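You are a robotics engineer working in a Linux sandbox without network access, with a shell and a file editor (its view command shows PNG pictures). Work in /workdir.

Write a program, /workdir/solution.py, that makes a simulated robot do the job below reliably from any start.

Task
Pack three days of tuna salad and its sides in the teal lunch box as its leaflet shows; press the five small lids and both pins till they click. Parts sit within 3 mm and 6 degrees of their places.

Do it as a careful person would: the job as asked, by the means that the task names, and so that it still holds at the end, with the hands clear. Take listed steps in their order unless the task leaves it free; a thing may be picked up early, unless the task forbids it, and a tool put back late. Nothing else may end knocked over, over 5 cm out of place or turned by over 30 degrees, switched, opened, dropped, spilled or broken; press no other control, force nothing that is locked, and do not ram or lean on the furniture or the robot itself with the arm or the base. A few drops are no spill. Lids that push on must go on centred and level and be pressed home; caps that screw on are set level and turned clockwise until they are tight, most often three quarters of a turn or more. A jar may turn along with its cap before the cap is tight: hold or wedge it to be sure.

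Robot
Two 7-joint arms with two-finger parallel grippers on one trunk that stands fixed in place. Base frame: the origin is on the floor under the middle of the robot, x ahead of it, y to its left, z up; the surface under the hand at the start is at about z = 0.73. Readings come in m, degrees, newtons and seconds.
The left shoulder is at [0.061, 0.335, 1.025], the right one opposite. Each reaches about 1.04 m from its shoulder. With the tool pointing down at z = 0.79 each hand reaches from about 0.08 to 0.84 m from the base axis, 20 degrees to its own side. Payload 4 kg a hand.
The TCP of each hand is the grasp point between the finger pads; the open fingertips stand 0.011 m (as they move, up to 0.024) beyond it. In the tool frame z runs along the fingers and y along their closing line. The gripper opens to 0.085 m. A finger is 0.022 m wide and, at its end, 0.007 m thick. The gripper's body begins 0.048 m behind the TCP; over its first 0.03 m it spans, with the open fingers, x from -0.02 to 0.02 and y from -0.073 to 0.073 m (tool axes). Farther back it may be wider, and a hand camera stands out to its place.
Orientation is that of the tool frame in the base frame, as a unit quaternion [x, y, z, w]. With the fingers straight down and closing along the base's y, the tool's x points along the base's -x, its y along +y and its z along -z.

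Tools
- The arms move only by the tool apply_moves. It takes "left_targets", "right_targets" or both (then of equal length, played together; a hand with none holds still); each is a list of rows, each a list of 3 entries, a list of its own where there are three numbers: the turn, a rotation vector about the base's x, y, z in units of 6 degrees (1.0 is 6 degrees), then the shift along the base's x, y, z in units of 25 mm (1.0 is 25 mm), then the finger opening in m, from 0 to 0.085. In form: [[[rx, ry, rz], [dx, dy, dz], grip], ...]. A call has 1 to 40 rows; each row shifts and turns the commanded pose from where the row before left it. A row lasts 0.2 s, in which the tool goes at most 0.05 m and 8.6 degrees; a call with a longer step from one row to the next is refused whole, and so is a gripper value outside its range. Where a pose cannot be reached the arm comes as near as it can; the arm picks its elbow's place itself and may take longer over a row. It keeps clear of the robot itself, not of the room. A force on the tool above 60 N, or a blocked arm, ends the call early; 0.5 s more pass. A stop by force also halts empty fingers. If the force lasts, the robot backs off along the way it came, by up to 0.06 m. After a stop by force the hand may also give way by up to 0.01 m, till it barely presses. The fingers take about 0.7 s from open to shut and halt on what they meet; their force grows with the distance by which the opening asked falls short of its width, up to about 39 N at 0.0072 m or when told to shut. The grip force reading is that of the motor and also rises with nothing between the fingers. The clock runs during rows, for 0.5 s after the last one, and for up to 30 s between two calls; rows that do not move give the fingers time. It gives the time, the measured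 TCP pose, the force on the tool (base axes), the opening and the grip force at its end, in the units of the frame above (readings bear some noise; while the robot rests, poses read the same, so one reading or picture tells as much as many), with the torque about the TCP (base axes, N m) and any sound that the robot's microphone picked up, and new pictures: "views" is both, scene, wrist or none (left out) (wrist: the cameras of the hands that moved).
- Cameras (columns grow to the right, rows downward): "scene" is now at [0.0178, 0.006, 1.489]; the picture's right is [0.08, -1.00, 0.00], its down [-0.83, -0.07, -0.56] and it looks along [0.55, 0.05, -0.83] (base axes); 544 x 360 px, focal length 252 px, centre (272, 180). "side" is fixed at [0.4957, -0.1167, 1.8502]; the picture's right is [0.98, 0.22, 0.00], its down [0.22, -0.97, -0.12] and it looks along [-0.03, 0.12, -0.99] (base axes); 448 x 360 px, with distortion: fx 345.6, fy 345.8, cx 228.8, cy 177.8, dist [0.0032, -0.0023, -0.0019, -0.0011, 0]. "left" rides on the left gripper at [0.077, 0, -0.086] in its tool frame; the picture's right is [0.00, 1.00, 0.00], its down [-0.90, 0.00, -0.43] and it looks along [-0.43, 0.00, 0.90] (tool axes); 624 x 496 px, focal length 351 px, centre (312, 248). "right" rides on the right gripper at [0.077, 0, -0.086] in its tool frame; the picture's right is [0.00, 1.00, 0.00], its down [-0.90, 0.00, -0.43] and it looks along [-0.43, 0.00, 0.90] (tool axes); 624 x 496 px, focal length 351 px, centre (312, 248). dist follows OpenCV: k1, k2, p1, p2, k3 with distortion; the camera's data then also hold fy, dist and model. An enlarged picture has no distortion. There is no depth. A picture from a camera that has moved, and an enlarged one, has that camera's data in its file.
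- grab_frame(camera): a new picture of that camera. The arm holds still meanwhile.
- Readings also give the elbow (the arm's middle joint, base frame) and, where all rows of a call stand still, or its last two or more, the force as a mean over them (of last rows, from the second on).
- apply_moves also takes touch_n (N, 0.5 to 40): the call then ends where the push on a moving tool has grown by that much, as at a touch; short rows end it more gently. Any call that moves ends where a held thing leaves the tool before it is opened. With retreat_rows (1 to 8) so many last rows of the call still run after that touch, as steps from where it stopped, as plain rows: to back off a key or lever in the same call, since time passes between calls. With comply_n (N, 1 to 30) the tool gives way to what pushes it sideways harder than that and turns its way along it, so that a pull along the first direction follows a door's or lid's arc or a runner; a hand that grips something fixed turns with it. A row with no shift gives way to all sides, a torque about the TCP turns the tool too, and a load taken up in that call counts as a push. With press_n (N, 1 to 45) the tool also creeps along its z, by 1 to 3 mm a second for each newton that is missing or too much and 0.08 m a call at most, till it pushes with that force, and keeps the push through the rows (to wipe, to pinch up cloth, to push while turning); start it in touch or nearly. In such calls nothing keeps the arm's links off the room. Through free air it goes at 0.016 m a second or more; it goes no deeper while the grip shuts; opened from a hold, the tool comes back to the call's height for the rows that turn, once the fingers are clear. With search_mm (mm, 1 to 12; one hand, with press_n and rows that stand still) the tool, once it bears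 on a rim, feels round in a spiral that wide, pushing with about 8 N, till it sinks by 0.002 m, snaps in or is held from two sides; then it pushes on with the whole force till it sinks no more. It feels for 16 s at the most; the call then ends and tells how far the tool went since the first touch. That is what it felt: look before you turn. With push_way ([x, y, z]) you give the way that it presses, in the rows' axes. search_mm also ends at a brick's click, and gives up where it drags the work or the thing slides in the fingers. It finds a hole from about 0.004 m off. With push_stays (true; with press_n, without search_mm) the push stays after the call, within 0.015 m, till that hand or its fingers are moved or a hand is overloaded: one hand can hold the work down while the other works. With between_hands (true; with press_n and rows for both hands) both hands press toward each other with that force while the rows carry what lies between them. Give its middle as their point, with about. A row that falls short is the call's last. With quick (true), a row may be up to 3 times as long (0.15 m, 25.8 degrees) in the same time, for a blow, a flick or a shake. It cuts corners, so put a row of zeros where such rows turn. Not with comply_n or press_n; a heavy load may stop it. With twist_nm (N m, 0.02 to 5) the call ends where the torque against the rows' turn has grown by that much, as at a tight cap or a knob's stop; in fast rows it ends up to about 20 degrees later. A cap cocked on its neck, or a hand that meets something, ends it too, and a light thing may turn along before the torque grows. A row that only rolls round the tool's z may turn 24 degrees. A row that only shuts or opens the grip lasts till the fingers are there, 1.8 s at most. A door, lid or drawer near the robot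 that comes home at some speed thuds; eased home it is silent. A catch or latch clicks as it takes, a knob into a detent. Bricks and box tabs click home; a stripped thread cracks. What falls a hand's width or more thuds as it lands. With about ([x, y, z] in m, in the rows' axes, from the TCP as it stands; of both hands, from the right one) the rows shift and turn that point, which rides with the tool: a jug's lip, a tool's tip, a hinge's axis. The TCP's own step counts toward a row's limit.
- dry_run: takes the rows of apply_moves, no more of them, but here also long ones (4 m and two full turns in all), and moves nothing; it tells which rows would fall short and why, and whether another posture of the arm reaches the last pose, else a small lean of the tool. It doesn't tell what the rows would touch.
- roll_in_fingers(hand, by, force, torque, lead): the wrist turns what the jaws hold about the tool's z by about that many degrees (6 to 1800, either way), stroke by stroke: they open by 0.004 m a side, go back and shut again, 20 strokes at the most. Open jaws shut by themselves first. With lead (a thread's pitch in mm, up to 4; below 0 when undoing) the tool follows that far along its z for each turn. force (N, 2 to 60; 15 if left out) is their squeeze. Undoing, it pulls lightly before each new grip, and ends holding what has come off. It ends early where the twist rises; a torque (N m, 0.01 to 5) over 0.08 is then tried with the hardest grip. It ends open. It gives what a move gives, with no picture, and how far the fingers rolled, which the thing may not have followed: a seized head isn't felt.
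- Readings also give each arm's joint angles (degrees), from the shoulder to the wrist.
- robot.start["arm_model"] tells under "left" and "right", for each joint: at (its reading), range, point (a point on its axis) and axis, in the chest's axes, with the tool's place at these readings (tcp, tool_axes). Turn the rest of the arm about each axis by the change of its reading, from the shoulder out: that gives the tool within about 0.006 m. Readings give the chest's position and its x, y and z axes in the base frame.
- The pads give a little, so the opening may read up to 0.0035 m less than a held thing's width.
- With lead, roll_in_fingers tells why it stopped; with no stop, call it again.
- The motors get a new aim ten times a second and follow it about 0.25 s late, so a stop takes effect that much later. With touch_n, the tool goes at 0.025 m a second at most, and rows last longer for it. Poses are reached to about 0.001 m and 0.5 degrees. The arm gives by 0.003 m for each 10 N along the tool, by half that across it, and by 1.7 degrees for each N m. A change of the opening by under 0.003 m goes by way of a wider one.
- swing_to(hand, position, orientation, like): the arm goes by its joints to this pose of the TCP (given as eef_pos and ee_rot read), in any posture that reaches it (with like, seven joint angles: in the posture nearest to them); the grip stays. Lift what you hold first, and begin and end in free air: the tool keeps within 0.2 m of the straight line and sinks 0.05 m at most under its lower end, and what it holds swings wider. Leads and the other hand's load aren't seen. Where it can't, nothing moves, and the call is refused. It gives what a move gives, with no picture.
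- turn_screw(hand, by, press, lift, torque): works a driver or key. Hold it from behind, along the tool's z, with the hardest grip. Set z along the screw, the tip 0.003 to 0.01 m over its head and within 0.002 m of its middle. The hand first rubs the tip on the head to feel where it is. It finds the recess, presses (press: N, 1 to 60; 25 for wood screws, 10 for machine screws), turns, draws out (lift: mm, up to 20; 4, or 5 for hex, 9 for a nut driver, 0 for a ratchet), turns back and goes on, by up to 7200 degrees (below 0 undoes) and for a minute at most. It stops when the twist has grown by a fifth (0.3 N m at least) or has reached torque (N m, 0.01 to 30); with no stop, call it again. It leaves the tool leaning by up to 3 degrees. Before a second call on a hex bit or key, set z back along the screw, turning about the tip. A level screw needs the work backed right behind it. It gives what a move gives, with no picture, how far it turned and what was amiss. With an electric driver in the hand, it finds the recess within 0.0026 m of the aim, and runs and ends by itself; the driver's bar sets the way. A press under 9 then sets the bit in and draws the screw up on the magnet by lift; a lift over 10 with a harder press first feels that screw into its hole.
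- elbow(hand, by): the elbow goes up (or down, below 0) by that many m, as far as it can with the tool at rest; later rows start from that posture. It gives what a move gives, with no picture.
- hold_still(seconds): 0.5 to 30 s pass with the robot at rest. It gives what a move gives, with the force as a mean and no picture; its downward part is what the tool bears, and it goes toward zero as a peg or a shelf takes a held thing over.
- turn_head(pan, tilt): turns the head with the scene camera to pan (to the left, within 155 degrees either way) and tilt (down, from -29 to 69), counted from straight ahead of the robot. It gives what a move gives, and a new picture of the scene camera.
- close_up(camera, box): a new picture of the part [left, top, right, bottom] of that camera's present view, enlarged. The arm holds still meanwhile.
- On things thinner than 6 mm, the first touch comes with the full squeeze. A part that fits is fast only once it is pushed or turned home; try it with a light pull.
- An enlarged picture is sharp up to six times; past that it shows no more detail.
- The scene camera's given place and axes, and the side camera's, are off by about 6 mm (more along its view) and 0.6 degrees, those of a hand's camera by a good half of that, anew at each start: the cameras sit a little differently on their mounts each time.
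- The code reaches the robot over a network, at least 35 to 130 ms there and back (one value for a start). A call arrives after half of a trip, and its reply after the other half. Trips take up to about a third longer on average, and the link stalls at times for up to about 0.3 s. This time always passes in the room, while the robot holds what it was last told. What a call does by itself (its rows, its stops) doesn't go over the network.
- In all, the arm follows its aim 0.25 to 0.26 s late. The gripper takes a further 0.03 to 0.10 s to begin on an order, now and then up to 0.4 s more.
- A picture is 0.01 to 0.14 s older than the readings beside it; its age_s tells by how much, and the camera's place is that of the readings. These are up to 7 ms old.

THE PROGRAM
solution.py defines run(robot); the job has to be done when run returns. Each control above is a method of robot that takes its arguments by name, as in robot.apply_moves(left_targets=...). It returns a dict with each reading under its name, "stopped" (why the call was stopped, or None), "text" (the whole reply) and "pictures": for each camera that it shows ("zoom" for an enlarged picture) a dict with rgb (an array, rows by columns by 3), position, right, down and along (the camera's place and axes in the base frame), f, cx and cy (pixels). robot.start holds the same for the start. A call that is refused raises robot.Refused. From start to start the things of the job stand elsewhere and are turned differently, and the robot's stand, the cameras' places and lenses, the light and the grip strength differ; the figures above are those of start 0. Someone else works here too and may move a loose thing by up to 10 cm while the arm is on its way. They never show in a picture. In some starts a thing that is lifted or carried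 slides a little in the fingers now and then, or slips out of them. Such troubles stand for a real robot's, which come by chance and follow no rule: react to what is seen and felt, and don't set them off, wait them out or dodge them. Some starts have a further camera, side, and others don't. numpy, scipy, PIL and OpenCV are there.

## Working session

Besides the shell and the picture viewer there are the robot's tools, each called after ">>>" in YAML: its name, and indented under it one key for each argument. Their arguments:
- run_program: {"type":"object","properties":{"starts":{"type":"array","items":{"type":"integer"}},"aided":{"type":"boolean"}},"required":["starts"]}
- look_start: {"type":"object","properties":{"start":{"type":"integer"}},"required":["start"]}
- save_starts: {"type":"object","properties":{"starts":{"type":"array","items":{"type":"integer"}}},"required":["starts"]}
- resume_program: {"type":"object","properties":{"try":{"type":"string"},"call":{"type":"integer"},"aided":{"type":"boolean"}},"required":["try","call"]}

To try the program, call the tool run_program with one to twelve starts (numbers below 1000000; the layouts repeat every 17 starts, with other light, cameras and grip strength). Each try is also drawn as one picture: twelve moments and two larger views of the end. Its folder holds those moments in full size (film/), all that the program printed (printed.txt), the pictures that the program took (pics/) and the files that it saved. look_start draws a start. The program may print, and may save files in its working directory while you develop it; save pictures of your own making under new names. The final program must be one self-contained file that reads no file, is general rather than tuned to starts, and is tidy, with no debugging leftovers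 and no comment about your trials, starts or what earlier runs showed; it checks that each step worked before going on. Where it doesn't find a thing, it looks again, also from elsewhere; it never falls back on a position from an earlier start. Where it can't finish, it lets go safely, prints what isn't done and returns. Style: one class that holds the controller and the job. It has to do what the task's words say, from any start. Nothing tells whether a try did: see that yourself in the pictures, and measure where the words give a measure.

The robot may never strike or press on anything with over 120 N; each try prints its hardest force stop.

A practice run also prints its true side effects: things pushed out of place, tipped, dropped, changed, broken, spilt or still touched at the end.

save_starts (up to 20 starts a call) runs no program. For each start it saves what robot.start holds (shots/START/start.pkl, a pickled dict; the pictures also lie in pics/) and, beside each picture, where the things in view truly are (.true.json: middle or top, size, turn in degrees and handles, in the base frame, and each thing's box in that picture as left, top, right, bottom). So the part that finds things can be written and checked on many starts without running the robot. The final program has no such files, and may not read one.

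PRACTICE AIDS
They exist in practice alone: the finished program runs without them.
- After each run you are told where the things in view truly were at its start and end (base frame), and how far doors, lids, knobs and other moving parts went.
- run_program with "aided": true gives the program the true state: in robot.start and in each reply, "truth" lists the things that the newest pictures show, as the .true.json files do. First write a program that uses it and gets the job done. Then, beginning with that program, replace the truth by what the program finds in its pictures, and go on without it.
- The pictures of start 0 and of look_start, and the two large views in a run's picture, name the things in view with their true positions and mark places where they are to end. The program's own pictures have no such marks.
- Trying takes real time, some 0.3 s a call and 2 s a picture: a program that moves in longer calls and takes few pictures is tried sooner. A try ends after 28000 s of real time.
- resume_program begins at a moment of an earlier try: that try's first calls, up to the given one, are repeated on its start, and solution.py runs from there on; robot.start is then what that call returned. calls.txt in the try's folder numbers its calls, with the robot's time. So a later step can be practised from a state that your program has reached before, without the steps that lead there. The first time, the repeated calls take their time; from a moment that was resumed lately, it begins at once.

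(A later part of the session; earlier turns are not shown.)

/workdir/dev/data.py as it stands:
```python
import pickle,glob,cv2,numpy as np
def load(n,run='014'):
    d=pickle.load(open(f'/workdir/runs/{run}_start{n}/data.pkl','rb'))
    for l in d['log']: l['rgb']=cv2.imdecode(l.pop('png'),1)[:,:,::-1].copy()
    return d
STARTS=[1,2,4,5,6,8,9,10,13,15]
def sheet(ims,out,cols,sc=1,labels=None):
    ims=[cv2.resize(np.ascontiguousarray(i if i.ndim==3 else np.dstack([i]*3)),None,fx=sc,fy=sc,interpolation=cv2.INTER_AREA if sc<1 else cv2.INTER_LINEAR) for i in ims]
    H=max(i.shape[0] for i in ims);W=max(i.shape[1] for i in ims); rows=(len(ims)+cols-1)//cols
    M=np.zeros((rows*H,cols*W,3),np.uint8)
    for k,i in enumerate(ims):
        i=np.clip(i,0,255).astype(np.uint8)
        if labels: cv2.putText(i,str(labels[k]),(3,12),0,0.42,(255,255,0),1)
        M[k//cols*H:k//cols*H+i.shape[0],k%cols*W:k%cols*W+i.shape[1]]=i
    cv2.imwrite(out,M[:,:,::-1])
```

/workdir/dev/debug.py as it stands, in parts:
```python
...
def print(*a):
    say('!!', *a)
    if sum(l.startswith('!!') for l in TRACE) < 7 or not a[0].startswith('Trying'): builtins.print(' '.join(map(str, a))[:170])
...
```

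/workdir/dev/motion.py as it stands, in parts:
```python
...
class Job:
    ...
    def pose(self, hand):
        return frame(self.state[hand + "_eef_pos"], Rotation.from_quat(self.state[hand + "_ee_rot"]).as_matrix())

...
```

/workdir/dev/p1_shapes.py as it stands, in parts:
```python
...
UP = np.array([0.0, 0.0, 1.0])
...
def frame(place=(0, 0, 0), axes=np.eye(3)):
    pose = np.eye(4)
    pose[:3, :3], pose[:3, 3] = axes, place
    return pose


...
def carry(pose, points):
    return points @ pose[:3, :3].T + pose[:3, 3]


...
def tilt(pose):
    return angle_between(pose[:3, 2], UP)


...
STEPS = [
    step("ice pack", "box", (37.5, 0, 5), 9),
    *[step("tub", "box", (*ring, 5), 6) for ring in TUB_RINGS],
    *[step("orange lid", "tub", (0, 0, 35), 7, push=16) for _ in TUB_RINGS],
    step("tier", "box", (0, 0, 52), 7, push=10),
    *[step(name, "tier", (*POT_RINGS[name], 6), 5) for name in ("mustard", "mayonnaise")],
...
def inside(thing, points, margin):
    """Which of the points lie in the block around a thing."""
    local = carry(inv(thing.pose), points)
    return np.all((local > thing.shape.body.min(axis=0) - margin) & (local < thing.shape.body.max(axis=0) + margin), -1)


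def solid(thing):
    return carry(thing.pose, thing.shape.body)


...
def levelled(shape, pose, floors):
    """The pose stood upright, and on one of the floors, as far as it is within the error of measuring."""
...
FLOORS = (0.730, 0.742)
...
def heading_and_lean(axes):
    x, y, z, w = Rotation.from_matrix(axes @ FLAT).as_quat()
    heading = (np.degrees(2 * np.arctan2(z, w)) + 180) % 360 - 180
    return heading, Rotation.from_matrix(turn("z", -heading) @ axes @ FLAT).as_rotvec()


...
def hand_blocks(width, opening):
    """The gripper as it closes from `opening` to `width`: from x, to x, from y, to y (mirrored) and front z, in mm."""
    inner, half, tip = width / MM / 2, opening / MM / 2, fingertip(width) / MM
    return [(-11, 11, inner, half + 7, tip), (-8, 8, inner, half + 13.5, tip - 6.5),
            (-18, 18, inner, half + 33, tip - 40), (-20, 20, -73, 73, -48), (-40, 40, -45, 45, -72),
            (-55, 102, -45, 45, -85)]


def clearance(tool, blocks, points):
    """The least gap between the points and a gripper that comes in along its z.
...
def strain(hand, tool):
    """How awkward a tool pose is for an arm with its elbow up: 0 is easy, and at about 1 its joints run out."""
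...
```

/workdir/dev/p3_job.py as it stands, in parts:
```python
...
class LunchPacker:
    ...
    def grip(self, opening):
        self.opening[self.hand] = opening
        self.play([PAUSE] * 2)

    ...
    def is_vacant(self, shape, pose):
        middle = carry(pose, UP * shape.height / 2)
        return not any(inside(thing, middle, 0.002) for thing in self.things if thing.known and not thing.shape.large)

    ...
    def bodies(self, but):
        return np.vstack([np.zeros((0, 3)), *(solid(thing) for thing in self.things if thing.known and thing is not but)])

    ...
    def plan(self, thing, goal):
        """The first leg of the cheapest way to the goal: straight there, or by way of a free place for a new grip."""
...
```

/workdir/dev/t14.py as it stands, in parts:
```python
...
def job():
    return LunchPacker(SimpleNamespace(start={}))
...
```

```bash
cd /workdir/dev && export OMP_NUM_THREADS=1 && cat > t27.py <<'E'
# planner stress: every layout, things shifted as the mover would.  t27.py nlong nround [runs]
from t14 import *
from multiprocessing import Pool
RUNS=['018_start%d'%n for n in(0,1,2,4,9)]+['019_start%d'%n for n in(3,5,6,7,8,10,11,12,13,14,15,16)]
def mapped(run):
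    f='/tmp/m_%s.pkl'%run
    if not os.path.exists(f): pickle.dump([e for e in pickle.load(open(f'/workdir/runs/{run}/log.pkl','rb')) if e['tag']=='map'][0],open(f,'wb'))
    e=pickle.load(open(f,'rb')); j=job(); c=e['clutter']; j.board=e['board']
    j.clutter=c[(c[:,2]<0.782)|(KDTree(c).query_ball_point(c,0.025,return_length=True)>50)]
    for t,(n,p) in zip(j.things,e['things']): t.pose,t.known=levelled(t.shape,p,FLOORS),True
    return j
def judge(j,t,goal):
    "follows the plan leg by leg; returns a description and the worst figures"
    keep=t.pose; out=''; worst=0
    try:
        for k in range(4):
            leg=j.plan(t,goal)
            for p in(leg.start,leg.end):
                tool=p@leg.grip; gap=clearance(tool,hand_blocks(t.shape.width,t.shape.width+0.004),j.bodies(t)); e=strain(leg.hand,tool)
                soft=clearance(tool,hand_blocks(t.shape.width,t.shape.width+0.004),j.clutter[j.clutter[:,2]>carry(p,t.shape.body)[:,2].min()+0.003])
                worst=max(worst,(gap<0.0005)+(e>0.9)+(soft<-0.002)+(abs(leg.grip[1,3])>0.03)*0.5+(180-tilt(tool)>50)*0.5)
                out+=' %s h%.0f l%.0f g%.1f s%.0f e%.2f y%.0f'%(leg.hand[0],heading_and_lean(tool[:3,:3])[0],180-tilt(tool),gap*1000,soft*1000,e,leg.grip[1,3]*1000)
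            out+=' |'; t.pose=leg.end
            if leg.final: break
        else: worst=2
    except LookupError as e: out+=' NO WAY'; worst=3
    t.pose=keep
    return worst,out
def one(run):
    j=mapped(run); rng=np.random.default_rng(1); L=[]; n=0
    for st in STEPS:
        t=max([t for t in j.things if t.name==st.name and t not in j.stack],key=lambda t:t.pose[1,3]); base=next(t for t in j.stack if t.name==st.on and not t.covered); goal=base.pose@st.seat; home=t.pose
        tree=KDTree(np.vstack([j.bodies(t),j.clutter[j.clutter[:,2]>0.76]])[:,:2])
        for k in range(1+(int(sys.argv[1+t.shape.round]) if t.shape.stands else 0)):
            for _ in range(200 if k else 0):
                a,d=rng.uniform(0,6.283),rng.uniform(.03,.1); t.pose=frame((d*np.cos(a),d*np.sin(a),0))@home
                if tree.query(solid(t)[:,:2])[0].min()>0.0095 and j.is_vacant(t.shape,frame((0,0,0))@t.pose) or False: break
                t.known=False
                if tree.query(solid(t)[:,:2])[0].min()>0.0095 and t.pose[0,3]>0.27 and not any(inside(o,t.pose[:3,3]+UP*.01,0) for o in j.things if o is not t): break
            else:
                if k: t.known=True; continue
            t.known=True
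            w,s=judge(j,t,goal); n+=1
            if w>=(1 if k else 0.5): L.append('  %s%s %s d%s:%s'%('*' if not k else '',t.name,t.pose[:2,3].round(3),((t.pose-home)[:2,3]*1000).round(),s))
        t.pose=goal; base.covered=base.shape.round; j.stack.append(t)
    return '\n'.join(['%s %d cases'%(run,n)]+L)
if __name__=='__main__':
    cv2.setNumThreads(1)
    for s in Pool(2).imap(one,[r for r in RUNS if not sys.argv[3:] or any(a in r+'$' for a in sys.argv[3:])]): print(s,flush=True)
E
sed -i "/and j.is_vacant(t.shape,frame((0,0,0))@t.pose) or False: break/d" t27.py; time timeout 570 python3 t27.py 15 0 2>&1 | cut -c1-220
```

```text
018_start0 78 cases
  ice pack [0.455 0.129] d[-33.   9.]: l h90 l20 g-0.2 s46 e0.14 y73 l h90 l20 g3.0 s88 e0.16 y73 |
  ice pack [0.505 0.091] d[ 17. -30.]: l h-90 l0 g-0.3 s36 e0.00 y0 l h-90 l0 g3.0 s50 e0.00 y0 |
  ice pack [0.507 0.084] d[ 19. -37.]: l h-90 l0 g-2.5 s38 e0.00 y0 l h-90 l0 g3.0 s50 e0.00 y0 |
  ice pack [0.508 0.07 ] d[ 20. -50.]: l h-90 l0 g-3.5 s40 e0.00 y0 l h-90 l0 g3.0 s50 e0.00 y0 |
  *crackers [ 0.432 -0.005] d[0. 0.]: l h0 l0 g7.8 s22 e0.00 y0 l h0 l0 g0.1 s99 e0.00 y0 |
  crackers [0.442 0.026] d[11. 31.]: l h0 l0 g37.2 s45 e0.00 y0 l h0 l0 g0.1 s99 e0.00 y0 |
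  crackers [0.454 0.056] d[23. 61.]: l h0 l0 g57.3 s41 e0.00 y0 l h0 l0 g0.1 s99 e0.00 y0 |
  crackers [ 0.344 -0.038] d[-88. -33.]: l h0 l0 g31.9 s51 e0.00 y0 l h0 l0 g0.1 s99 e0.00 y0 |
  crackers [ 0.379 -0.021] d[-53. -16.]: l h0 l10 g4.7 s23 e0.24 y-3 l h0 l10 g0.1 s99 e0.00 y-3 |
  crackers [ 0.472 -0.011] d[40. -6.]: l h0 l0 g40.3 s41 e0.00 y0 l h0 l0 g0.1 s99 e0.00 y0 |
  crackers [0.388 0.016] d[-44.  21.]: l h0 l0 g27.2 s37 e0.00 y0 l h0 l0 g0.1 s99 e0.00 y0 |
  crackers [0.467 0.016] d[36. 21.]: l h0 l0 g39.6 s41 e0.00 y0 l h0 l0 g0.1 s99 e0.00 y0 |
  crackers [ 0.472 -0.008] d[40. -3.]: l h0 l0 g39.6 s41 e0.00 y0 l h0 l0 g0.1 s99 e0.00 y0 |
  crackers [0.37  0.008] d[-61.  13.]: l h0 l0 g19.6 s29 e0.00 y0 l h0 l0 g0.1 s99 e0.00 y0 |
  crackers [0.461 0.065] d[30. 70.]: l h0 l0 g50.4 s36 e0.00 y0 l h0 l0 g0.1 s99 e0.00 y0 |
  crackers [ 0.488 -0.064] d[ 56. -60.]: l h0 l0 g24.1 s55 e0.00 y0 l h0 l0 g0.1 s99 e0.00 y0 |
  crackers [ 0.393 -0.022] d[-39. -17.]: l h0 l0 g22.8 s42 e0.00 y-40 l h0 l0 g0.1 s99 e0.00 y-40 |
  crackers [ 0.366 -0.004] d[-66.   1.]: l h0 l0 g11.6 s29 e0.00 y0 l h0 l0 g0.1 s99 e0.00 y0 |
  crackers [0.414 0.056] d[-18.  60.]: l h0 l0 g66.9 s41 e0.00 y0 l h0 l0 g0.1 s99 e0.00 y0 |
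  crackers [0.386 0.02 ] d[-46.  24.]: l h0 l0 g30.9 s40 e0.00 y0 l h0 l0 g0.1 s99 e0.00 y0 |
018_start1 80 cases
  ice pack [0.407 0.21 ] d[-30. -10.]: l h-90 l0 g5.8 s31 e0.22 y-68 l h-90 l0 g3.0 s-4 e0.00 y-68 |
  ice pack [0.405 0.229] d[-33.   9.]: l h90 l20 g-0.3 s45 e0.13 y73 l h90 l20 g3.0 s32 e0.00 y73 |
  ice pack [0.455 0.19 ] d[ 17. -30.]: l h-90 l0 g-0.3 s32 e0.09 y0 l h-90 l0 g3.0 s39 e0.08 y0 |
  ice pack [0.457 0.183] d[ 19. -37.]: l h-90 l0 g-2.5 s34 e0.06 y0 l h-90 l0 g3.0 s39 e0.08 y0 |
  ice pack [0.458 0.17 ] d[ 20. -50.]: l h-90 l0 g-3.5 s35 e0.03 y0 l h-90 l0 g3.0 s39 e0.08 y0 |
  *crackers [0.382 0.096] d[0. 0.]: l h0 l0 g7.7 s21 e0.19 y0 l h0 l0 g0.1 s69 e0.00 y0 |
  crackers [0.399 0.126] d[17. 31.]: l h0 l0 g36.9 s36 e0.20 y0 l h0 l0 g0.1 s69 e0.00 y0 |
  crackers [0.445 0.03 ] d[ 63. -66.]: l h0 l0 g17.4 s54 e0.00 y0 l h0 l0 g0.1 s69 e0.00 y0 |
  crackers [0.306 0.115] d[-76.  19.]: l h0 l10 g25.4 s37 e0.00 y3 l h0 l10 g0.1 s70 e0.00 y3 |
  crackers [0.417 0.114] d[35. 19.]: l h0 l0 g39.1 s39 e0.08 y0 l h0 l0 g0.1 s69 e0.00 y0 |
  crackers [0.417 0.176] d[35. 81.]: l h0 l0 g45.1 s36 e0.25 y0 l h0 l0 g0.1 s69 e0.00 y0 |
  crackers [0.362 0.127] d[-20.  32.]: l h0 l0 g38.1 s36 e0.39 y0 l h0 l0 g0.1 s69 e0.00 y0 |
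  crackers [0.346 0.108] d[-35.  13.]: l h0 l0 g18.9 s28 e0.39 y0 l h0 l0 g0.1 s69 e0.00 y0 |
  crackers [0.311 0.076] d[-71. -20.]: l h0 l0 g14.9 s28 e0.41 y0 l h0 l0 g0.1 s69 e0.00 y0 |
  crackers [0.351 0.078] d[-30. -17.]: l h0 l0 g13.6 s10 e0.09 y40 l h0 l0 g0.1 s33 e0.00 y40 |
  crackers [0.466 0.045] d[ 84. -51.]: l h0 l10 g5.4 s41 e0.28 y-3 l h0 l10 g0.1 s66 e0.00 y-3 |
  crackers [0.371 0.171] d[-10.  76.]: l h0 l0 g64.5 s32 e0.47 y0 l h0 l0 g0.1 s69 e0.00 y0 |
  crackers [0.412 0.081] d[ 30. -15.]: l h0 l0 g33.7 s27 e0.00 y0 l h0 l0 g0.1 s69 e0.00 y0 |
  crackers [0.292 0.125] d[-90.  29.]: l h0 l10 g34.0 s32 e0.05 y3 l h0 l10 g0.1 s70 e0.00 y3 |
  crackers [0.419 0.113] d[37. 18.]: l h0 l0 g41.0 s40 e0.07 y0 l h0 l0 g0.1 s69 e0.00 y0 |
  crackers [0.408 0.078] d[ 26. -18.]: l h0 l0 g30.3 s23 e0.01 y0 l h0 l0 g0.1 s69 e0.00 y0 |
018_start2 80 cases
  ice pack [0.455 0.129] d[-33.   9.]: l h90 l20 g-0.5 s62 e0.14 y73 l h90 l20 g3.0 s99 e0.16 y73 |
  ice pack [0.505 0.09 ] d[ 17. -30.]: l h-90 l0 g-0.3 s32 e0.00 y0 l h-90 l0 g3.0 s39 e0.00 y0 |
  ice pack [0.507 0.083] d[ 19. -37.]: l h-90 l0 g-2.4 s34 e0.00 y0 l h-90 l0 g3.0 s39 e0.00 y0 |
  ice pack [0.508 0.07 ] d[ 20. -50.]: l h-90 l0 g-3.4 s37 e0.00 y0 l h-90 l0 g3.0 s39 e0.00 y0 |
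  *crackers [0.461 0.24 ] d[0. 0.]: l h20 l0 g21.5 s45 e0.13 y0 l h0 l0 g0.1 s99 e0.00 y0 |
  crackers [0.447 0.171] d[-13. -69.]: l h20 l0 g32.4 s36 e0.08 y0 l h0 l0 g0.1 s99 e0.00 y0 |
  crackers [0.466 0.277] d[ 6. 36.]: l h20 l0 g25.9 s36 e0.14 y0 l h0 l0 g0.1 s99 e0.00 y0 |
  crackers [0.433 0.276] d[-28.  35.]: l h20 l0 g42.0 s36 e0.32 y0 l h0 l0 g0.1 s99 e0.00 y0 |
  crackers [0.477 0.272] d[16. 31.]: l h20 l0 g17.7 s36 e0.07 y0 l h0 l0 g0.1 s99 e0.00 y0 |
  crackers [0.492 0.256] d[31. 16.]: r h20 l10 g10.8 s39 e0.09 y-3 r h0 l10 g0.1 s99 e0.00 y-3 |
  crackers [0.535 0.288] d[75. 47.]: l h20 l0 g13.8 s62 e0.00 y0 l h0 l0 g0.1 s99 e0.00 y0 |
  crackers [0.422 0.236] d[-39.  -4.]: l h20 l0 g47.4 s38 e0.33 y0 l h0 l0 g0.1 s99 e0.00 y0 |
  crackers [0.394 0.23 ] d[-67. -11.]: l h20 l0 g54.2 s45 e0.48 y0 l h0 l0 g0.1 s99 e0.00 y0 |
  crackers [0.416 0.241] d[-44.   1.]: l h20 l0 g44.2 s36 e0.37 y0 l h0 l0 g0.1 s99 e0.00 y0 |
  crackers [0.377 0.277] d[-83.  36.]: r h20 l10 g47.6 s71 e0.00 y-3 r h0 l10 g0.1 s99 e0.00 y-3 |
  crackers [0.503 0.221] d[ 42. -20.]: r h20 l20 g6.6 s60 e0.00 y-6 r h0 l20 g0.1 s99 e0.00 y-6 |
  crackers [0.451 0.177] d[-10. -63.]: l h20 l0 g29.6 s36 e0.07 y0 l h0 l0 g0.1 s99 e0.00 y0 |
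  crackers [0.407 0.226] d[-54. -15.]: l h20 l0 g56.1 s45 e0.40 y0 l h0 l0 g0.1 s99 e0.00 y0 |
  crackers [0.394 0.168] d[-67. -73.]: l h20 l0 g73.1 s36 e0.34 y0 l h0 l0 g0.1 s99 e0.00 y0 |
  crackers [0.451 0.153] d[-10. -88.]: l h20 l0 g29.6 s36 e0.02 y0 l h0 l0 g0.1 s99 e0.00 y0 |
018_start4 80 cases
  ice pack [0.505 0.129] d[-33.   9.]: l h90 l20 g-0.3 s57 e0.00 y73 l h90 l20 g3.0 s61 e0.21 y73 |
  ice pack [0.555 0.09 ] d[ 17. -30.]: l h-90 l0 g-0.2 s40 e0.00 y0 l h-90 l0 g3.0 s71 e0.00 y0 |
  ice pack [0.557 0.083] d[ 19. -37.]: l h-90 l0 g-2.4 s40 e0.00 y0 l h-90 l0 g3.0 s71 e0.00 y0 |
  ice pack [0.558 0.07 ] d[ 20. -50.]: l h-90 l0 g-3.4 s40 e0.00 y0 l h-90 l0 g3.0 s71 e0.00 y0 |
  *onion [ 0.746 -0.342] d[0. 0.]: r h-82 l3 g99.0 s6 e0.24 y-16 r h-45 l0 g13.1 s19 e0.06 y-16 | r h-45 l51 g23.2 s19 e0.00 y-9 r h90 l33 g3.7 s99 e0.42 y-9 |
  *crackers [ 0.482 -0.005] d[0. 0.]: l h-0 l0 g7.7 s20 e0.00 y0 l h0 l0 g0.1 s99 e0.00 y0 |
  crackers [ 0.52  -0.022] d[ 38. -17.]: l h-0 l0 g41.7 s37 e0.00 y0 l h0 l0 g0.1 s99 e0.00 y0 |
  crackers [0.484 0.046] d[ 2. 51.]: l h-0 l0 g56.9 s36 e0.00 y0 l h0 l0 g0.1 s99 e0.00 y0 |
  crackers [0.463 0.073] d[-19.  78.]: l h-0 l0 g64.5 s36 e0.00 y0 l h0 l0 g0.1 s99 e0.00 y0 |
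  crackers [0.439 0.048] d[-43.  53.]: l h-0 l0 g59.3 s36 e0.00 y0 l h0 l0 g0.1 s99 e0.00 y0 |
  crackers [0.398 0.033] d[-84.  38.]: l h-0 l0 g44.3 s45 e0.00 y0 l h0 l0 g0.1 s99 e0.00 y0 |
  crackers [0.406 0.022] d[-76.  27.]: l h-0 l0 g33.4 s41 e0.00 y0 l h0 l0 g0.1 s99 e0.00 y0 |
  crackers [0.437 0.016] d[-45.  21.]: l h-0 l0 g27.2 s35 e0.00 y0 l h0 l0 g0.1 s99 e0.00 y0 |
  crackers [0.494 0.078] d[12. 83.]: l h-0 l0 g67.5 s36 e0.00 y0 l h0 l0 g0.1 s99 e0.00 y0 |
  crackers [0.437 0.015] d[-45.  20.]: l h-0 l0 g26.5 s34 e0.00 y0 l h0 l0 g0.1 s99 e0.00 y0 |
  crackers [0.427 0.078] d[-55.  83.]: l h-0 l0 g67.2 s36 e0.00 y0 l h0 l0 g0.1 s99 e0.00 y0 |
  crackers [ 0.517 -0.015] d[ 35. -10.]: l h-0 l0 g38.5 s37 e0.00 y0 l h0 l0 g0.1 s99 e0.00 y0 |
  crackers [0.45  0.069] d[-32.  74.]: l h-0 l0 g64.5 s36 e0.00 y0 l h0 l0 g0.1 s99 e0.00 y0 |
  crackers [0.514 0.002] d[32.  7.]: l h-0 l0 g35.7 s35 e0.00 y0 l h0 l0 g0.1 s99 e0.00 y0 |
  crackers [0.456 0.04 ] d[-26.  45.]: l h-0 l0 g51.6 s36 e0.00 y0 l h0 l0 g0.1 s99 e0.00 y0 |
  crackers [0.465 0.05 ] d[-17.  55.]: l h-0 l0 g60.9 s36 e0.00 y0 l h0 l0 g0.1 s99 e0.00 y0 |
018_start9 76 cases
  ice pack [0.455 0.229] d[-33.   9.]: l h90 l20 g-0.5 s36 e0.00 y73 l h90 l20 g3.0 s77 e0.02 y73 |
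  ice pack [0.505 0.19 ] d[ 17. -30.]: l h-90 l0 g-0.4 s32 e0.03 y0 l h-90 l0 g3.0 s93 e0.10 y0 |
  ice pack [0.507 0.183] d[ 19. -37.]: l h-90 l0 g-2.6 s34 e0.02 y0 l h-90 l0 g3.0 s93 e0.10 y0 |
  ice pack [0.508 0.17 ] d[ 20. -50.]: l h-90 l0 g-3.5 s35 e0.00 y0 l h-90 l0 g3.0 s93 e0.10 y0 |
  *crackers [0.432 0.095] d[0. 0.]: l h-0 l0 g7.7 s20 e0.00 y0 l h0 l0 g0.1 s99 e0.00 y0 |
  crackers [0.392 0.077] d[-40. -19.]: l h-0 l0 g23.5 s29 e0.25 y40 l h0 l0 g0.1 s99 e0.00 y40 |
  crackers [0.385 0.173] d[-48.  78.]: l h-0 l0 g66.3 s36 e0.41 y0 l h0 l0 g0.1 s99 e0.00 y0 |
  crackers [0.429 0.146] d[-4. 51.]: l h-0 l0 g57.6 s36 e0.12 y0 l h0 l0 g0.1 s99 e0.00 y0 |
  crackers [0.354 0.095] d[-78.  -1.]: l h-0 l0 g21.8 s27 e0.31 y0 l h0 l0 g0.1 s99 e0.00 y0 |
  crackers [0.46  0.127] d[28. 32.]: l h-0 l0 g39.1 s36 e0.00 y0 l h0 l0 g0.1 s99 e0.00 y0 |
  crackers [0.466 0.091] d[34. -4.]: l h-0 l0 g37.9 s35 e0.00 y0 l h0 l0 g0.1 s99 e0.00 y0 |
  crackers [0.401 0.126] d[-31.  31.]: l h-0 l0 g37.2 s36 e0.20 y0 l h0 l0 g0.1 s99 e0.00 y0 |
  crackers [0.422 0.17 ] d[-10.  75.]: l h-0 l0 g66.3 s36 e0.21 y0 l h0 l0 g0.1 s99 e0.00 y0 |
  crackers [0.484 0.045] d[ 52. -50.]: l h-0 l0 g27.8 s51 e0.00 y0 l h0 l0 g0.1 s99 e0.00 y0 |
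  crackers [0.405 0.12 ] d[-27.  25.]: l h-0 l0 g31.0 s36 e0.16 y0 l h0 l0 g0.1 s99 e0.00 y0 |
  crackers [0.429 0.135] d[-3. 40.]: l h-0 l0 g46.3 s36 e0.08 y0 l h0 l0 g0.1 s99 e0.00 y0 |
  crackers [0.382 0.077] d[-50. -18.]: r h-0 l20 g8.5 s18 e0.36 y6 r h0 l20 g0.1 s99 e0.16 y6 |
  crackers [0.387 0.099] d[-45.   4.]: l h-0 l0 g10.4 s24 e0.18 y0 l h0 l0 g0.1 s99 e0.00 y0 |
  crackers [0.396 0.158] d[-36.  63.]: l h-0 l0 g66.3 s36 e0.31 y0 l h0 l0 g0.1 s99 e0.00 y0 |
  crackers [0.454 0.153] d[21. 58.]: l h-0 l0 g58.6 s36 e0.00 y0 l h0 l0 g0.1 s99 e0.00 y0 |
019_start3 80 cases
  ice pack [0.451 0.242] d[-33.   9.]: l h90 l20 g-0.2 s50 e0.00 y73 l h90 l20 g3.0 s74 e0.00 y73 |
  ice pack [0.501 0.204] d[ 17. -30.]: l h-90 l0 g-0.4 s32 e0.05 y0 l h-90 l0 g3.0 s56 e0.12 y0 |
  ice pack [0.503 0.197] d[ 19. -37.]: l h-90 l0 g-2.5 s34 e0.04 y0 l h-90 l0 g3.0 s56 e0.12 y0 |
  ice pack [0.504 0.183] d[ 20. -50.]: l h-90 l0 g-3.4 s40 e0.02 y0 l h-90 l0 g3.0 s56 e0.12 y0 |
  *crackers [0.428 0.108] d[0. 0.]: l h0 l0 g7.7 s22 e0.01 y0 l h0 l0 g0.1 s99 e0.00 y0 |
  crackers [0.433 0.168] d[ 4. 59.]: l h0 l0 g63.3 s36 e0.15 y0 l h0 l0 g0.1 s99 e0.00 y0 |
  crackers [0.488 0.035] d[ 59. -73.]: l h0 l0 g20.6 s55 e0.00 y0 l h0 l0 g0.1 s99 e0.00 y0 |
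  crackers [0.445 0.134] d[16. 26.]: l h0 l0 g32.0 s36 e0.00 y0 l h0 l0 g0.1 s99 e0.00 y0 |
  crackers [0.428 0.16 ] d[ 0. 52.]: l h0 l0 g58.3 s36 e0.15 y0 l h0 l0 g0.1 s99 e0.00 y0 |
  crackers [0.446 0.15 ] d[17. 42.]: l h0 l0 g48.3 s36 e0.04 y0 l h0 l0 g0.1 s99 e0.00 y0 |
  crackers [0.447 0.154] d[18. 45.]: l h0 l0 g51.7 s36 e0.04 y0 l h0 l0 g0.1 s99 e0.00 y0 |
  crackers [0.386 0.121] d[-42.  12.]: l h0 l0 g18.5 s28 e0.25 y0 l h0 l0 g0.1 s99 e0.00 y0 |
  crackers [0.333 0.111] d[-96.   3.]: l h0 l0 g39.6 s52 e0.46 y0 l h0 l0 g0.1 s99 e0.00 y0 |
  crackers [0.517 0.075] d[ 88. -33.]: r h0 l20 g7.6 s72 e0.02 y-6 r h0 l20 g0.1 s99 e0.36 y-6 |
  crackers [0.388 0.163] d[-41.  54.]: l h0 l0 g60.5 s27 e0.36 y0 l h0 l0 g0.1 s99 e0.00 y0 |
  crackers [0.486 0.077] d[ 58. -31.]: l h0 l0 g22.3 s53 e0.00 y0 l h0 l0 g0.1 s99 e0.00 y0 |
  crackers [0.361 0.145] d[-67.  36.]: l h0 l0 g42.5 s35 e0.44 y0 l h0 l0 g0.1 s99 e0.00 y0 |
  crackers [0.392 0.116] d[-36.   8.]: l h0 l0 g14.4 s28 e0.21 y0 l h0 l0 g0.1 s99 e0.00 y0 |
  crackers [0.4   0.136] d[-29.  27.]: l h0 l0 g33.6 s36 e0.23 y0 l h0 l0 g0.1 s99 e0.00 y0 |
  crackers [0.499 0.067] d[ 70. -42.]: l h0 l0 g9.5 s64 e0.00 y0 l h0 l0 g0.1 s99 e0.00 y0 |
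019_start5 80 cases
  ice pack [0.492 0.186] d[-33.   9.]: l h91 l20 g0.0 s57 e0.00 y73 l h91 l20 g3.0 s91 e0.13 y73 |
  ice pack [0.547 0.097] d[ 21. -80.]: l h-89 l10 g0.1 s58 e0.00 y-71 l h-89 l10 g3.0 s60 e0.21 y-71 |
  *onion [ 0.767 -0.136] d[0. 0.]: r h3 l23 g33.2 s23 e0.00 y-16 r h-44 l23 g3.1 s19 e0.52 y-16 | r h-45 l51 g31.4 s13 e0.00 y-9 r h91 l33 g3.7 s99 e0.33 y-9 |
  *crackers [0.471 0.052] d[0. 0.]: l h1 l0 g7.7 s20 e0.00 y0 l h1 l0 g0.1 s99 e0.00 y0 |
  crackers [0.416 0.096] d[-55.  44.]: l h1 l0 g51.0 s45 e0.03 y0 l h1 l0 g0.1 s99 e0.00 y0 |
  crackers [0.39  0.066] d[-80.  15.]: l h1 l0 g25.7 s33 e0.05 y0 l h1 l0 g0.1 s99 e0.00 y0 |
  crackers [0.558 0.025] d[ 88. -27.]: r h1 l20 g7.5 s53 e0.18 y-6 r h1 l20 g0.1 s99 e0.00 y-6 |
  crackers [0.436 0.095] d[-35.  43.]: l h1 l0 g49.7 s39 e0.00 y0 l h1 l0 g0.1 s99 e0.00 y0 |
  crackers [0.374 0.06 ] d[-97.   9.]: l h1 l0 g40.9 s47 e0.10 y0 l h1 l0 g0.1 s99 e0.00 y0 |
  crackers [0.42  0.068] d[-51.  16.]: l h1 l0 g23.4 s31 e0.00 y0 l h1 l0 g0.1 s99 e0.00 y0 |
  crackers [0.508 0.045] d[37. -7.]: l h1 l0 g40.7 s37 e0.00 y0 l h1 l0 g0.1 s99 e0.00 y0 |
  crackers [0.425 0.065] d[-45.  14.]: l h1 l0 g20.5 s28 e0.00 y0 l h1 l0 g0.1 s99 e0.00 y0 |
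  crackers [0.382 0.033] d[-88. -19.]: l h1 l0 g32.8 s38 e0.00 y0 l h1 l0 g0.1 s99 e0.00 y0 |
  crackers [0.498 0.088] d[28. 36.]: l h1 l0 g42.5 s36 e0.00 y0 l h1 l0 g0.1 s99 e0.00 y0 |
  crackers [0.397 0.047] d[-74.  -4.]: l h1 l0 g17.7 s23 e0.00 y0 l h1 l0 g0.1 s99 e0.00 y0 |
  crackers [0.482 0.114] d[11. 62.]: l h1 l0 g62.3 s36 e0.00 y0 l h1 l0 g0.1 s99 e0.00 y0 |
  crackers [0.476 0.135] d[ 5. 83.]: l h1 l0 g67.5 s36 e0.00 y0 l h1 l0 g0.1 s99 e0.00 y0 |
  crackers [0.47 0.1 ] d[-0. 48.]: l h1 l0 g54.7 s36 e0.00 y0 l h1 l0 g0.1 s99 e0.00 y0 |
  crackers [0.508 0.056] d[37.  4.]: l h1 l0 g40.7 s37 e0.00 y0 l h1 l0 g0.1 s99 e0.00 y0 |
019_start6 80 cases
  *crackers [0.454 0.069] d[0. 0.]: l h9 l0 g42.2 s42 e0.00 y0 l h1 l0 g0.1 s99 e0.00 y0 |
  crackers [0.388 0.071] d[-66.   2.]: l h9 l0 g22.3 s38 e0.08 y0 l h1 l0 g0.1 s99 e0.00 y0 |
  crackers [0.415 0.093] d[-38.  24.]: l h9 l0 g39.2 s36 e0.02 y0 l h1 l0 g0.1 s99 e0.00 y0 |
  crackers [0.416 0.12 ] d[-37.  50.]: l h9 l0 g63.3 s36 e0.10 y0 l h1 l0 g0.1 s99 e0.00 y0 |
  crackers [0.449 0.124] d[-5. 55.]: l h9 l0 g45.4 s36 e0.00 y0 l h1 l0 g0.1 s99 e0.00 y0 |
  crackers [0.412 0.054] d[-42. -16.]: l h9 l10 g6.6 s32 e0.00 y3 l h1 l10 g0.1 s99 e0.00 y3 |
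  crackers [0.419 0.037] d[-35. -32.]: l h9 l10 g10.2 s16 e0.00 y3 l h1 l10 g0.1 s99 e0.00 y3 |
  crackers [0.427 0.131] d[-27.  61.]: l h9 l0 g63.3 s36 e0.08 y0 l h1 l0 g0.1 s99 e0.00 y0 |
  crackers [0.453 0.15 ] d[-1. 81.]: l h9 l0 g37.2 s36 e0.00 y0 l h1 l0 g0.1 s99 e0.00 y0 |
  crackers [0.442 0.032] d[-12. -37.]: l h9 l0 g24.4 s21 e0.00 y0 l h1 l0 g0.1 s99 e0.00 y0 |
  crackers [0.419 0.065] d[-34.  -4.]: l h9 l0 g11.8 s42 e0.00 y0 l h1 l0 g0.1 s99 e0.00 y0 |
  crackers [0.412 0.061] d[-42.  -9.]: l h9 l0 g8.0 s39 e0.00 y0 l h1 l0 g0.1 s99 e0.00 y0 |
  crackers [0.431 0.144] d[-23.  75.]: l h9 l0 g60.0 s36 e0.10 y0 l h1 l0 g0.1 s99 e0.00 y0 |
  crackers [0.401 0.072] d[-52.   3.]: l h9 l0 g21.2 s36 e0.02 y0 l h1 l0 g0.1 s99 e0.00 y0 |
  crackers [0.413 0.044] d[-40. -26.]: l h9 l10 g5.9 s22 e0.00 y3 l h1 l10 g0.1 s99 e0.00 y3 |
  crackers [0.36  0.042] d[-94. -28.]: l h9 l10 g10.3 s35 e0.48 y-3 l h1 l10 g0.1 s99 e0.00 y-3 |
019_start7 80 cases
  ice pack [0.453 0.23 ] d[-33.   9.]: l h90 l20 g-0.3 s61 e0.00 y73 l h90 l20 g3.0 s18 e0.02 y73 |
  ice pack [0.503 0.191] d[ 17. -30.]: l h-90 l0 g-0.5 s32 e0.03 y0 l h-90 l0 g3.0 s68 e0.10 y0 |
  ice pack [0.505 0.184] d[ 19. -37.]: l h-90 l0 g-2.7 s34 e0.02 y0 l h-90 l0 g3.0 s68 e0.10 y0 |
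  ice pack [0.506 0.171] d[ 20. -50.]: l h-90 l0 g-3.6 s35 e0.00 y0 l h-90 l0 g3.0 s68 e0.10 y0 |
  *crackers [0.43  0.096] d[0. 0.]: l h0 l0 g7.7 s21 e0.00 y0 l h-0 l0 g0.1 s91 e0.00 y0 |
  crackers [0.359 0.077] d[-71. -20.]: l h0 l0 g14.9 s26 e0.22 y0 l h-0 l0 g0.1 s91 e0.00 y0 |
  crackers [0.399 0.079] d[-30. -17.]: l h0 l0 g13.7 s10 e0.00 y40 l h-0 l0 g0.1 s61 e0.00 y40 |
  crackers [0.514 0.046] d[ 84. -51.]: l h0 l10 g5.3 s50 e0.08 y-3 l h-0 l10 g0.1 s91 e0.00 y-3 |
  crackers [0.419 0.172] d[-10.  76.]: l h0 l0 g62.3 s34 e0.23 y0 l h-0 l0 g0.1 s91 e0.00 y0 |
  crackers [0.46  0.082] d[ 30. -15.]: l h0 l0 g33.8 s29 e0.00 y0 l h-0 l0 g0.1 s91 e0.00 y0 |
  crackers [0.34  0.126] d[-90.  29.]: l h0 l0 g37.6 s36 e0.48 y0 l h-0 l0 g0.1 s91 e0.00 y0 |
  crackers [0.467 0.114] d[37. 18.]: l h0 l0 g41.1 s39 e0.00 y0 l h-0 l0 g0.1 s91 e0.00 y0 |
  crackers [0.421 0.188] d[-9. 92.]: l h0 l0 g73.1 s36 e0.25 y0 l h-0 l0 g0.1 s91 e0.00 y0 |
  crackers [0.456 0.079] d[ 26. -18.]: l h0 l0 g30.3 s25 e0.00 y0 l h-0 l0 g0.1 s91 e0.00 y0 |
  crackers [0.507 0.061] d[ 78. -36.]: l h0 l10 g10.9 s44 e0.17 y-3 l h-0 l10 g0.1 s91 e0.00 y-3 |
  crackers [0.362 0.155] d[-68.  59.]: l h0 l0 g62.3 s27 e0.47 y0 l h-0 l0 g0.1 s91 e0.00 y0 |
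  crackers [0.411 0.147] d[-19.  51.]: l h0 l0 g57.2 s27 e0.21 y0 l h-0 l0 g0.1 s91 e0.00 y0 |
  crackers [0.465 0.187] d[36. 90.]: l h0 l0 g44.2 s36 e0.02 y0 l h-0 l0 g0.1 s91 e0.00 y0 |
  crackers [0.421 0.194] d[-9. 97.]: l h0 l0 g73.1 s36 e0.26 y0 l h-0 l0 g0.1 s91 e0.00 y0 |
  crackers [0.394 0.123] d[-36.  27.]: l h0 l0 g33.4 s36 e0.22 y0 l h-0 l0 g0.1 s91 e0.00 y0 |
019_start8 80 cases
  ice pack [0.493 0.141] d[-33.   9.]: l h90 l20 g-0.2 s43 e0.00 y73 l h93 l20 g3.0 s56 e0.23 y73 |
  *crackers [0.471 0.007] d[0. 0.]: l h0 l0 g8.0 s22 e0.00 y0 l h3 l0 g0.1 s99 e0.00 y0 |
  crackers [0.438 0.062] d[-33.  55.]: l h0 l0 g61.6 s41 e0.00 y0 l h3 l0 g0.1 s99 e0.00 y0 |
  crackers [0.486 0.053] d[15. 46.]: l h0 l0 g52.7 s45 e0.00 y0 l h3 l0 g0.1 s99 e0.00 y0 |
  crackers [ 0.542 -0.056] d[ 71. -63.]: l h0 l0 g50.2 s66 e0.00 y0 l h3 l0 g0.1 s99 e0.00 y0 |
  crackers [0.505 0.058] d[34. 50.]: l h0 l0 g56.9 s44 e0.00 y0 l h3 l0 g0.1 s99 e0.00 y0 |
  crackers [0.394 0.05 ] d[-77.  42.]: l h0 l0 g49.5 s45 e0.00 y0 l h3 l0 g0.1 s99 e0.00 y0 |
  crackers [0.493 0.09 ] d[22. 83.]: l h0 l0 g67.1 s36 e0.00 y0 l h3 l0 g0.1 s99 e0.00 y0 |
  crackers [0.381 0.027] d[-90.  20.]: l h0 l0 g34.2 s50 e0.00 y0 l h3 l0 g0.1 s99 e0.00 y0 |
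  crackers [ 0.414 -0.008] d[-57. -15.]: l h0 l10 g9.2 s23 e0.20 y-3 l h3 l10 g0.1 s99 e0.00 y-3 |
  crackers [0.376 0.005] d[-95.  -2.]: l h0 l0 g39.6 s55 e0.00 y0 l h3 l0 g0.1 s99 e0.00 y0 |
  crackers [0.482 0.045] d[11. 38.]: l h0 l0 g44.6 s45 e0.00 y0 l h3 l0 g0.1 s99 e0.00 y0 |
  crackers [0.415 0.042] d[-56.  35.]: l h0 l0 g42.3 s45 e0.00 y0 l h3 l0 g0.1 s99 e0.00 y0 |
  crackers [0.426 0.052] d[-46.  45.]: l h0 l0 g51.6 s45 e0.00 y0 l h3 l0 g0.1 s99 e0.00 y0 |
  crackers [0.525 0.025] d[54. 18.]: l h0 l0 g57.8 s45 e0.00 y0 l h3 l0 g0.1 s99 e0.00 y0 |
  crackers [ 0.448 -0.014] d[-23. -21.]: l h0 l0 g7.3 s23 e0.00 y-40 l h3 l0 g0.1 s99 e0.00 y-40 |
  crackers [ 0.542 -0.016] d[ 71. -24.]: l h0 l0 g48.2 s54 e0.00 y0 l h3 l0 g0.1 s99 e0.00 y0 |
019_start10 80 cases
  ice pack [0.405 0.24 ] d[ 17. -30.]: l h-90 l0 g-0.2 s30 e0.44 y0 l h-90 l0 g3.0 s35 e0.14 y0 |
  ice pack [0.407 0.233] d[ 19. -37.]: l h-90 l0 g-2.3 s32 e0.42 y0 l h-90 l0 g3.0 s35 e0.14 y0 |
  ice pack [0.408 0.22 ] d[ 20. -50.]: l h-90 l0 g-3.3 s33 e0.39 y0 l h-90 l0 g3.0 s35 e0.14 y0 |
  *crackers [0.332 0.145] d[0. 0.]: l h0 l10 g12.5 s20 e0.00 y3 l h0 l10 g0.1 s88 e0.00 y3 |
  crackers [0.365 0.212] d[32. 66.]: l h0 l10 g32.1 s32 e0.00 y3 l h0 l10 g0.1 s88 e0.00 y3 |
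  crackers [0.348 0.19 ] d[15. 44.]: l h0 l10 g32.2 s26 e0.00 y3 l h0 l10 g0.1 s88 e0.00 y3 |
  crackers [0.352 0.227] d[19. 82.]: l h0 l10 g33.2 s25 e0.00 y3 l h0 l10 g0.1 s88 e0.00 y3 |
  crackers [0.316 0.238] d[-16.  92.]: l h0 l10 g40.2 s21 e0.17 y3 l h0 l10 g0.1 s88 e0.00 y3 |
  crackers [0.362 0.202] d[29. 57.]: l h0 l10 g32.0 s30 e0.00 y3 l h0 l10 g0.1 s88 e0.00 y3 |
  crackers [0.4  0.11] d[ 68. -35.]: l h0 l0 g11.9 s54 e0.15 y0 l h0 l0 g0.1 s99 e0.00 y0 |
  crackers [0.365 0.197] d[32. 52.]: l h0 l10 g32.1 s32 e0.00 y3 l h0 l10 g0.1 s88 e0.00 y3 |
  crackers [0.348 0.198] d[16. 52.]: l h0 l10 g32.3 s23 e0.00 y3 l h0 l10 g0.1 s88 e0.00 y3 |
  crackers [0.353 0.205] d[21. 60.]: l h0 l10 g32.4 s26 e0.00 y3 l h0 l10 g0.1 s88 e0.00 y3 |
  crackers [0.332 0.182] d[-0. 37.]: l h0 l10 g36.1 s27 e0.00 y3 l h0 l10 g0.1 s88 e0.00 y3 |
  crackers [0.325 0.195] d[-7. 50.]: l h0 l10 g36.2 s20 e0.05 y3 l h0 l10 g0.1 s88 e0.00 y3 |
  crackers [0.424 0.113] d[ 92. -32.]: r h0 l20 g4.2 s25 e0.23 y-6 r h0 l20 g0.1 s99 e0.00 y-6 |
  crackers [0.37  0.169] d[37. 24.]: l h0 l0 g41.3 s36 e0.47 y0 l h0 l0 g0.1 s99 e0.00 y0 |
  crackers [0.328 0.202] d[-4. 57.]: l h0 l10 g36.6 s17 e0.04 y3 l h0 l10 g0.1 s88 e0.00 y3 |
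  crackers [0.323 0.204] d[-10.  59.]: l h0 l10 g36.2 s21 e0.08 y3 l h0 l10 g0.1 s88 e0.00 y3 |
019_start11 72 cases
  ice pack [0.455 0.279] d[-33.   9.]: l h90 l20 g-0.3 s49 e0.00 y73 l h90 l20 g3.0 s99 e0.00 y73 |
  ice pack [0.505 0.24 ] d[ 17. -30.]: l h-90 l0 g-0.5 s32 e0.12 y0 l h-90 l0 g3.0 s64 e0.17 y0 |
  ice pack [0.507 0.233] d[ 19. -37.]: l h-90 l0 g-2.6 s34 e0.11 y0 l h-90 l0 g3.0 s64 e0.17 y0 |
  ice pack [0.508 0.22 ] d[ 20. -50.]: l h-90 l0 g-3.6 s35 e0.09 y0 l h-90 l0 g3.0 s64 e0.17 y0 |
  *crackers [0.432 0.145] d[0. 0.]: l h0 l0 g7.6 s20 e0.09 y0 l h0 l0 g0.1 s99 e0.00 y0 |
  crackers [0.49  0.076] d[ 58. -69.]: l h0 l0 g22.3 s51 e0.00 y0 l h0 l0 g0.1 s99 e0.00 y0 |
  crackers [0.418 0.213] d[-14.  67.]: l h0 l0 g61.6 s19 e0.32 y0 l h0 l0 g0.1 s99 e0.00 y0 |
  crackers [0.434 0.177] d[ 1. 32.]: l h0 l0 g38.6 s35 e0.16 y0 l h0 l0 g0.1 s99 e0.00 y0 |
  crackers [0.421 0.184] d[-12.  39.]: l h0 l0 g45.2 s22 e0.25 y0 l h0 l0 g0.1 s99 e0.00 y0 |
  crackers [0.424 0.213] d[-9. 68.]: l h0 l0 g61.6 s25 e0.29 y0 l h0 l0 g0.1 s99 e0.00 y0 |
  crackers [0.43  0.176] d[-3. 31.]: l h0 l0 g37.6 s31 e0.18 y0 l h0 l0 g0.1 s99 e0.00 y0 |
  crackers [0.376 0.198] d[-56.  53.]: l h0 l20 g21.8 s19 e0.00 y-6 l h0 l20 g0.1 s92 e0.00 y-6 |
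  crackers [0.467 0.135] d[ 34. -10.]: l h0 l0 g38.2 s34 e0.00 y0 l h0 l0 g0.1 s99 e0.00 y0 |
  crackers [0.468 0.185] d[36. 40.]: l h0 l0 g44.1 s36 e0.00 y0 l h0 l0 g0.1 s99 e0.00 y0 |
  crackers [0.43  0.189] d[-3. 44.]: l h0 l0 g50.6 s31 e0.21 y0 l h0 l0 g0.1 s99 e0.00 y0 |
  crackers [0.47  0.137] d[38. -8.]: l h0 l0 g41.6 s37 e0.00 y0 l h0 l0 g0.1 s99 e0.00 y0 |
  crackers [0.427 0.212] d[-6. 67.]: l h0 l0 g61.6 s28 e0.27 y0 l h0 l0 g0.1 s99 e0.00 y0 |
  crackers [0.47  0.182] d[38. 37.]: l h0 l0 g42.3 s36 e0.00 y0 l h0 l0 g0.1 s99 e0.00 y0 |
  crackers [0.398 0.231] d[-34.  86.]: l h0 l0 g70.1 s14 e0.45 y0 l h0 l0 g0.1 s99 e0.00 y0 |
  crackers [0.41  0.172] d[-23.  27.]: l h0 l0 g33.3 s11 e0.28 y0 l h0 l0 g0.1 s99 e0.00 y0 |
019_start12 80 cases
  ice pack [0.455 0.14 ] d[ 17. -30.]: l h-90 l10 g-0.3 s32 e0.26 y3 l h-90 l10 g3.0 s4 e0.23 y3 |
  ice pack [0.457 0.133] d[ 19. -37.]: l h-90 l10 g-2.5 s31 e0.24 y3 l h-90 l10 g3.0 s4 e0.23 y3 |
  ice pack [0.458 0.12 ] d[ 20. -50.]: l h-90 l10 g-3.4 s31 e0.21 y3 l h-90 l10 g3.0 s4 e0.23 y3 |
  ice pack [0.459 0.09 ] d[ 21. -80.]: l h-90 l0 g0.8 s40 e0.00 y-68 l h-90 l0 g3.0 s-2 e0.00 y-68 |
  ice pack [0.457 0.1  ] d[ 19. -70.]: l h-90 l10 g-2.2 s32 e0.19 y3 l h-90 l10 g3.0 s4 e0.23 y3 |
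  *divider [0.34  0.175] d[0. 0.]: r h90 l0 g68.9 s-3 e0.00 y0 r h0 l0 g7.6 s71 e0.00 y0 |
  *crackers [0.382 0.046] d[0. 0.]: l h-0 l0 g7.8 s21 e0.01 y0 l h0 l0 g0.1 s71 e0.00 y0 |
  crackers [0.381 0.091] d[-1. 46.]: l h-0 l0 g52.3 s36 e0.18 y0 l h0 l0 g0.1 s71 e0.00 y0 |
  crackers [0.403 0.138] d[21. 93.]: l h-0 l0 g58.5 s23 e0.22 y0 l h0 l0 g0.1 s71 e0.00 y0 |
  crackers [0.35  0.111] d[-32.  65.]: l h-0 l0 g62.8 s18 e0.38 y0 l h0 l0 g0.1 s71 e0.00 y0 |
  crackers [0.411 0.034] d[ 29. -12.]: l h-0 l0 g32.6 s36 e0.00 y0 l h0 l0 g0.1 s71 e0.00 y0 |
  crackers [ 0.447 -0.027] d[ 65. -73.]: l h-0 l0 g15.2 s45 e0.00 y0 l h0 l0 g0.1 s71 e0.00 y0 |
  crackers [0.388 0.103] d[ 6. 58.]: l h-0 l0 g62.8 s36 e0.19 y0 l h0 l0 g0.1 s71 e0.00 y0 |
  crackers [0.377 0.079] d[-5. 33.]: l h-0 l0 g39.7 s36 e0.15 y0 l h0 l0 g0.1 s71 e0.00 y0 |
  crackers [0.308 0.102] d[-74.  57.]: l h-0 l20 g38.6 s6 e0.00 y6 l h0 l20 g0.1 s62 e0.00 y6 |
  crackers [0.356 0.084] d[-26.  39.]: l h-0 l0 g45.4 s27 e0.27 y0 l h0 l0 g0.1 s71 e0.00 y0 |
  crackers [0.399 0.107] d[17. 62.]: l h-0 l0 g62.8 s36 e0.15 y0 l h0 l0 g0.1 s71 e0.00 y0 |
  crackers [ 0.439 -0.004] d[ 57. -50.]: l h-0 l0 g22.8 s45 e0.00 y0 l h0 l0 g0.1 s71 e0.00 y0 |
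  crackers [0.429 0.018] d[ 47. -28.]: l h-0 l0 g32.5 s45 e0.00 y0 l h0 l0 g0.1 s71 e0.00 y0 |
  crackers [0.388 0.125] d[ 6. 79.]: l h-0 l0 g63.4 s36 e0.25 y0 l h0 l0 g0.1 s71 e0.00 y0 |
  crackers [0.404 0.111] d[22. 66.]: l h-0 l0 g58.0 s36 e0.14 y0 l h0 l0 g0.1 s71 e0.00 y0 |
  crackers [0.406 0.068] d[24. 22.]: l h-0 l0 g30.8 s36 e0.00 y0 l h0 l0 g0.1 s71 e0.00 y0 |
real	9m30.025s
user	0m0.980s
sys	0m0.149s
```

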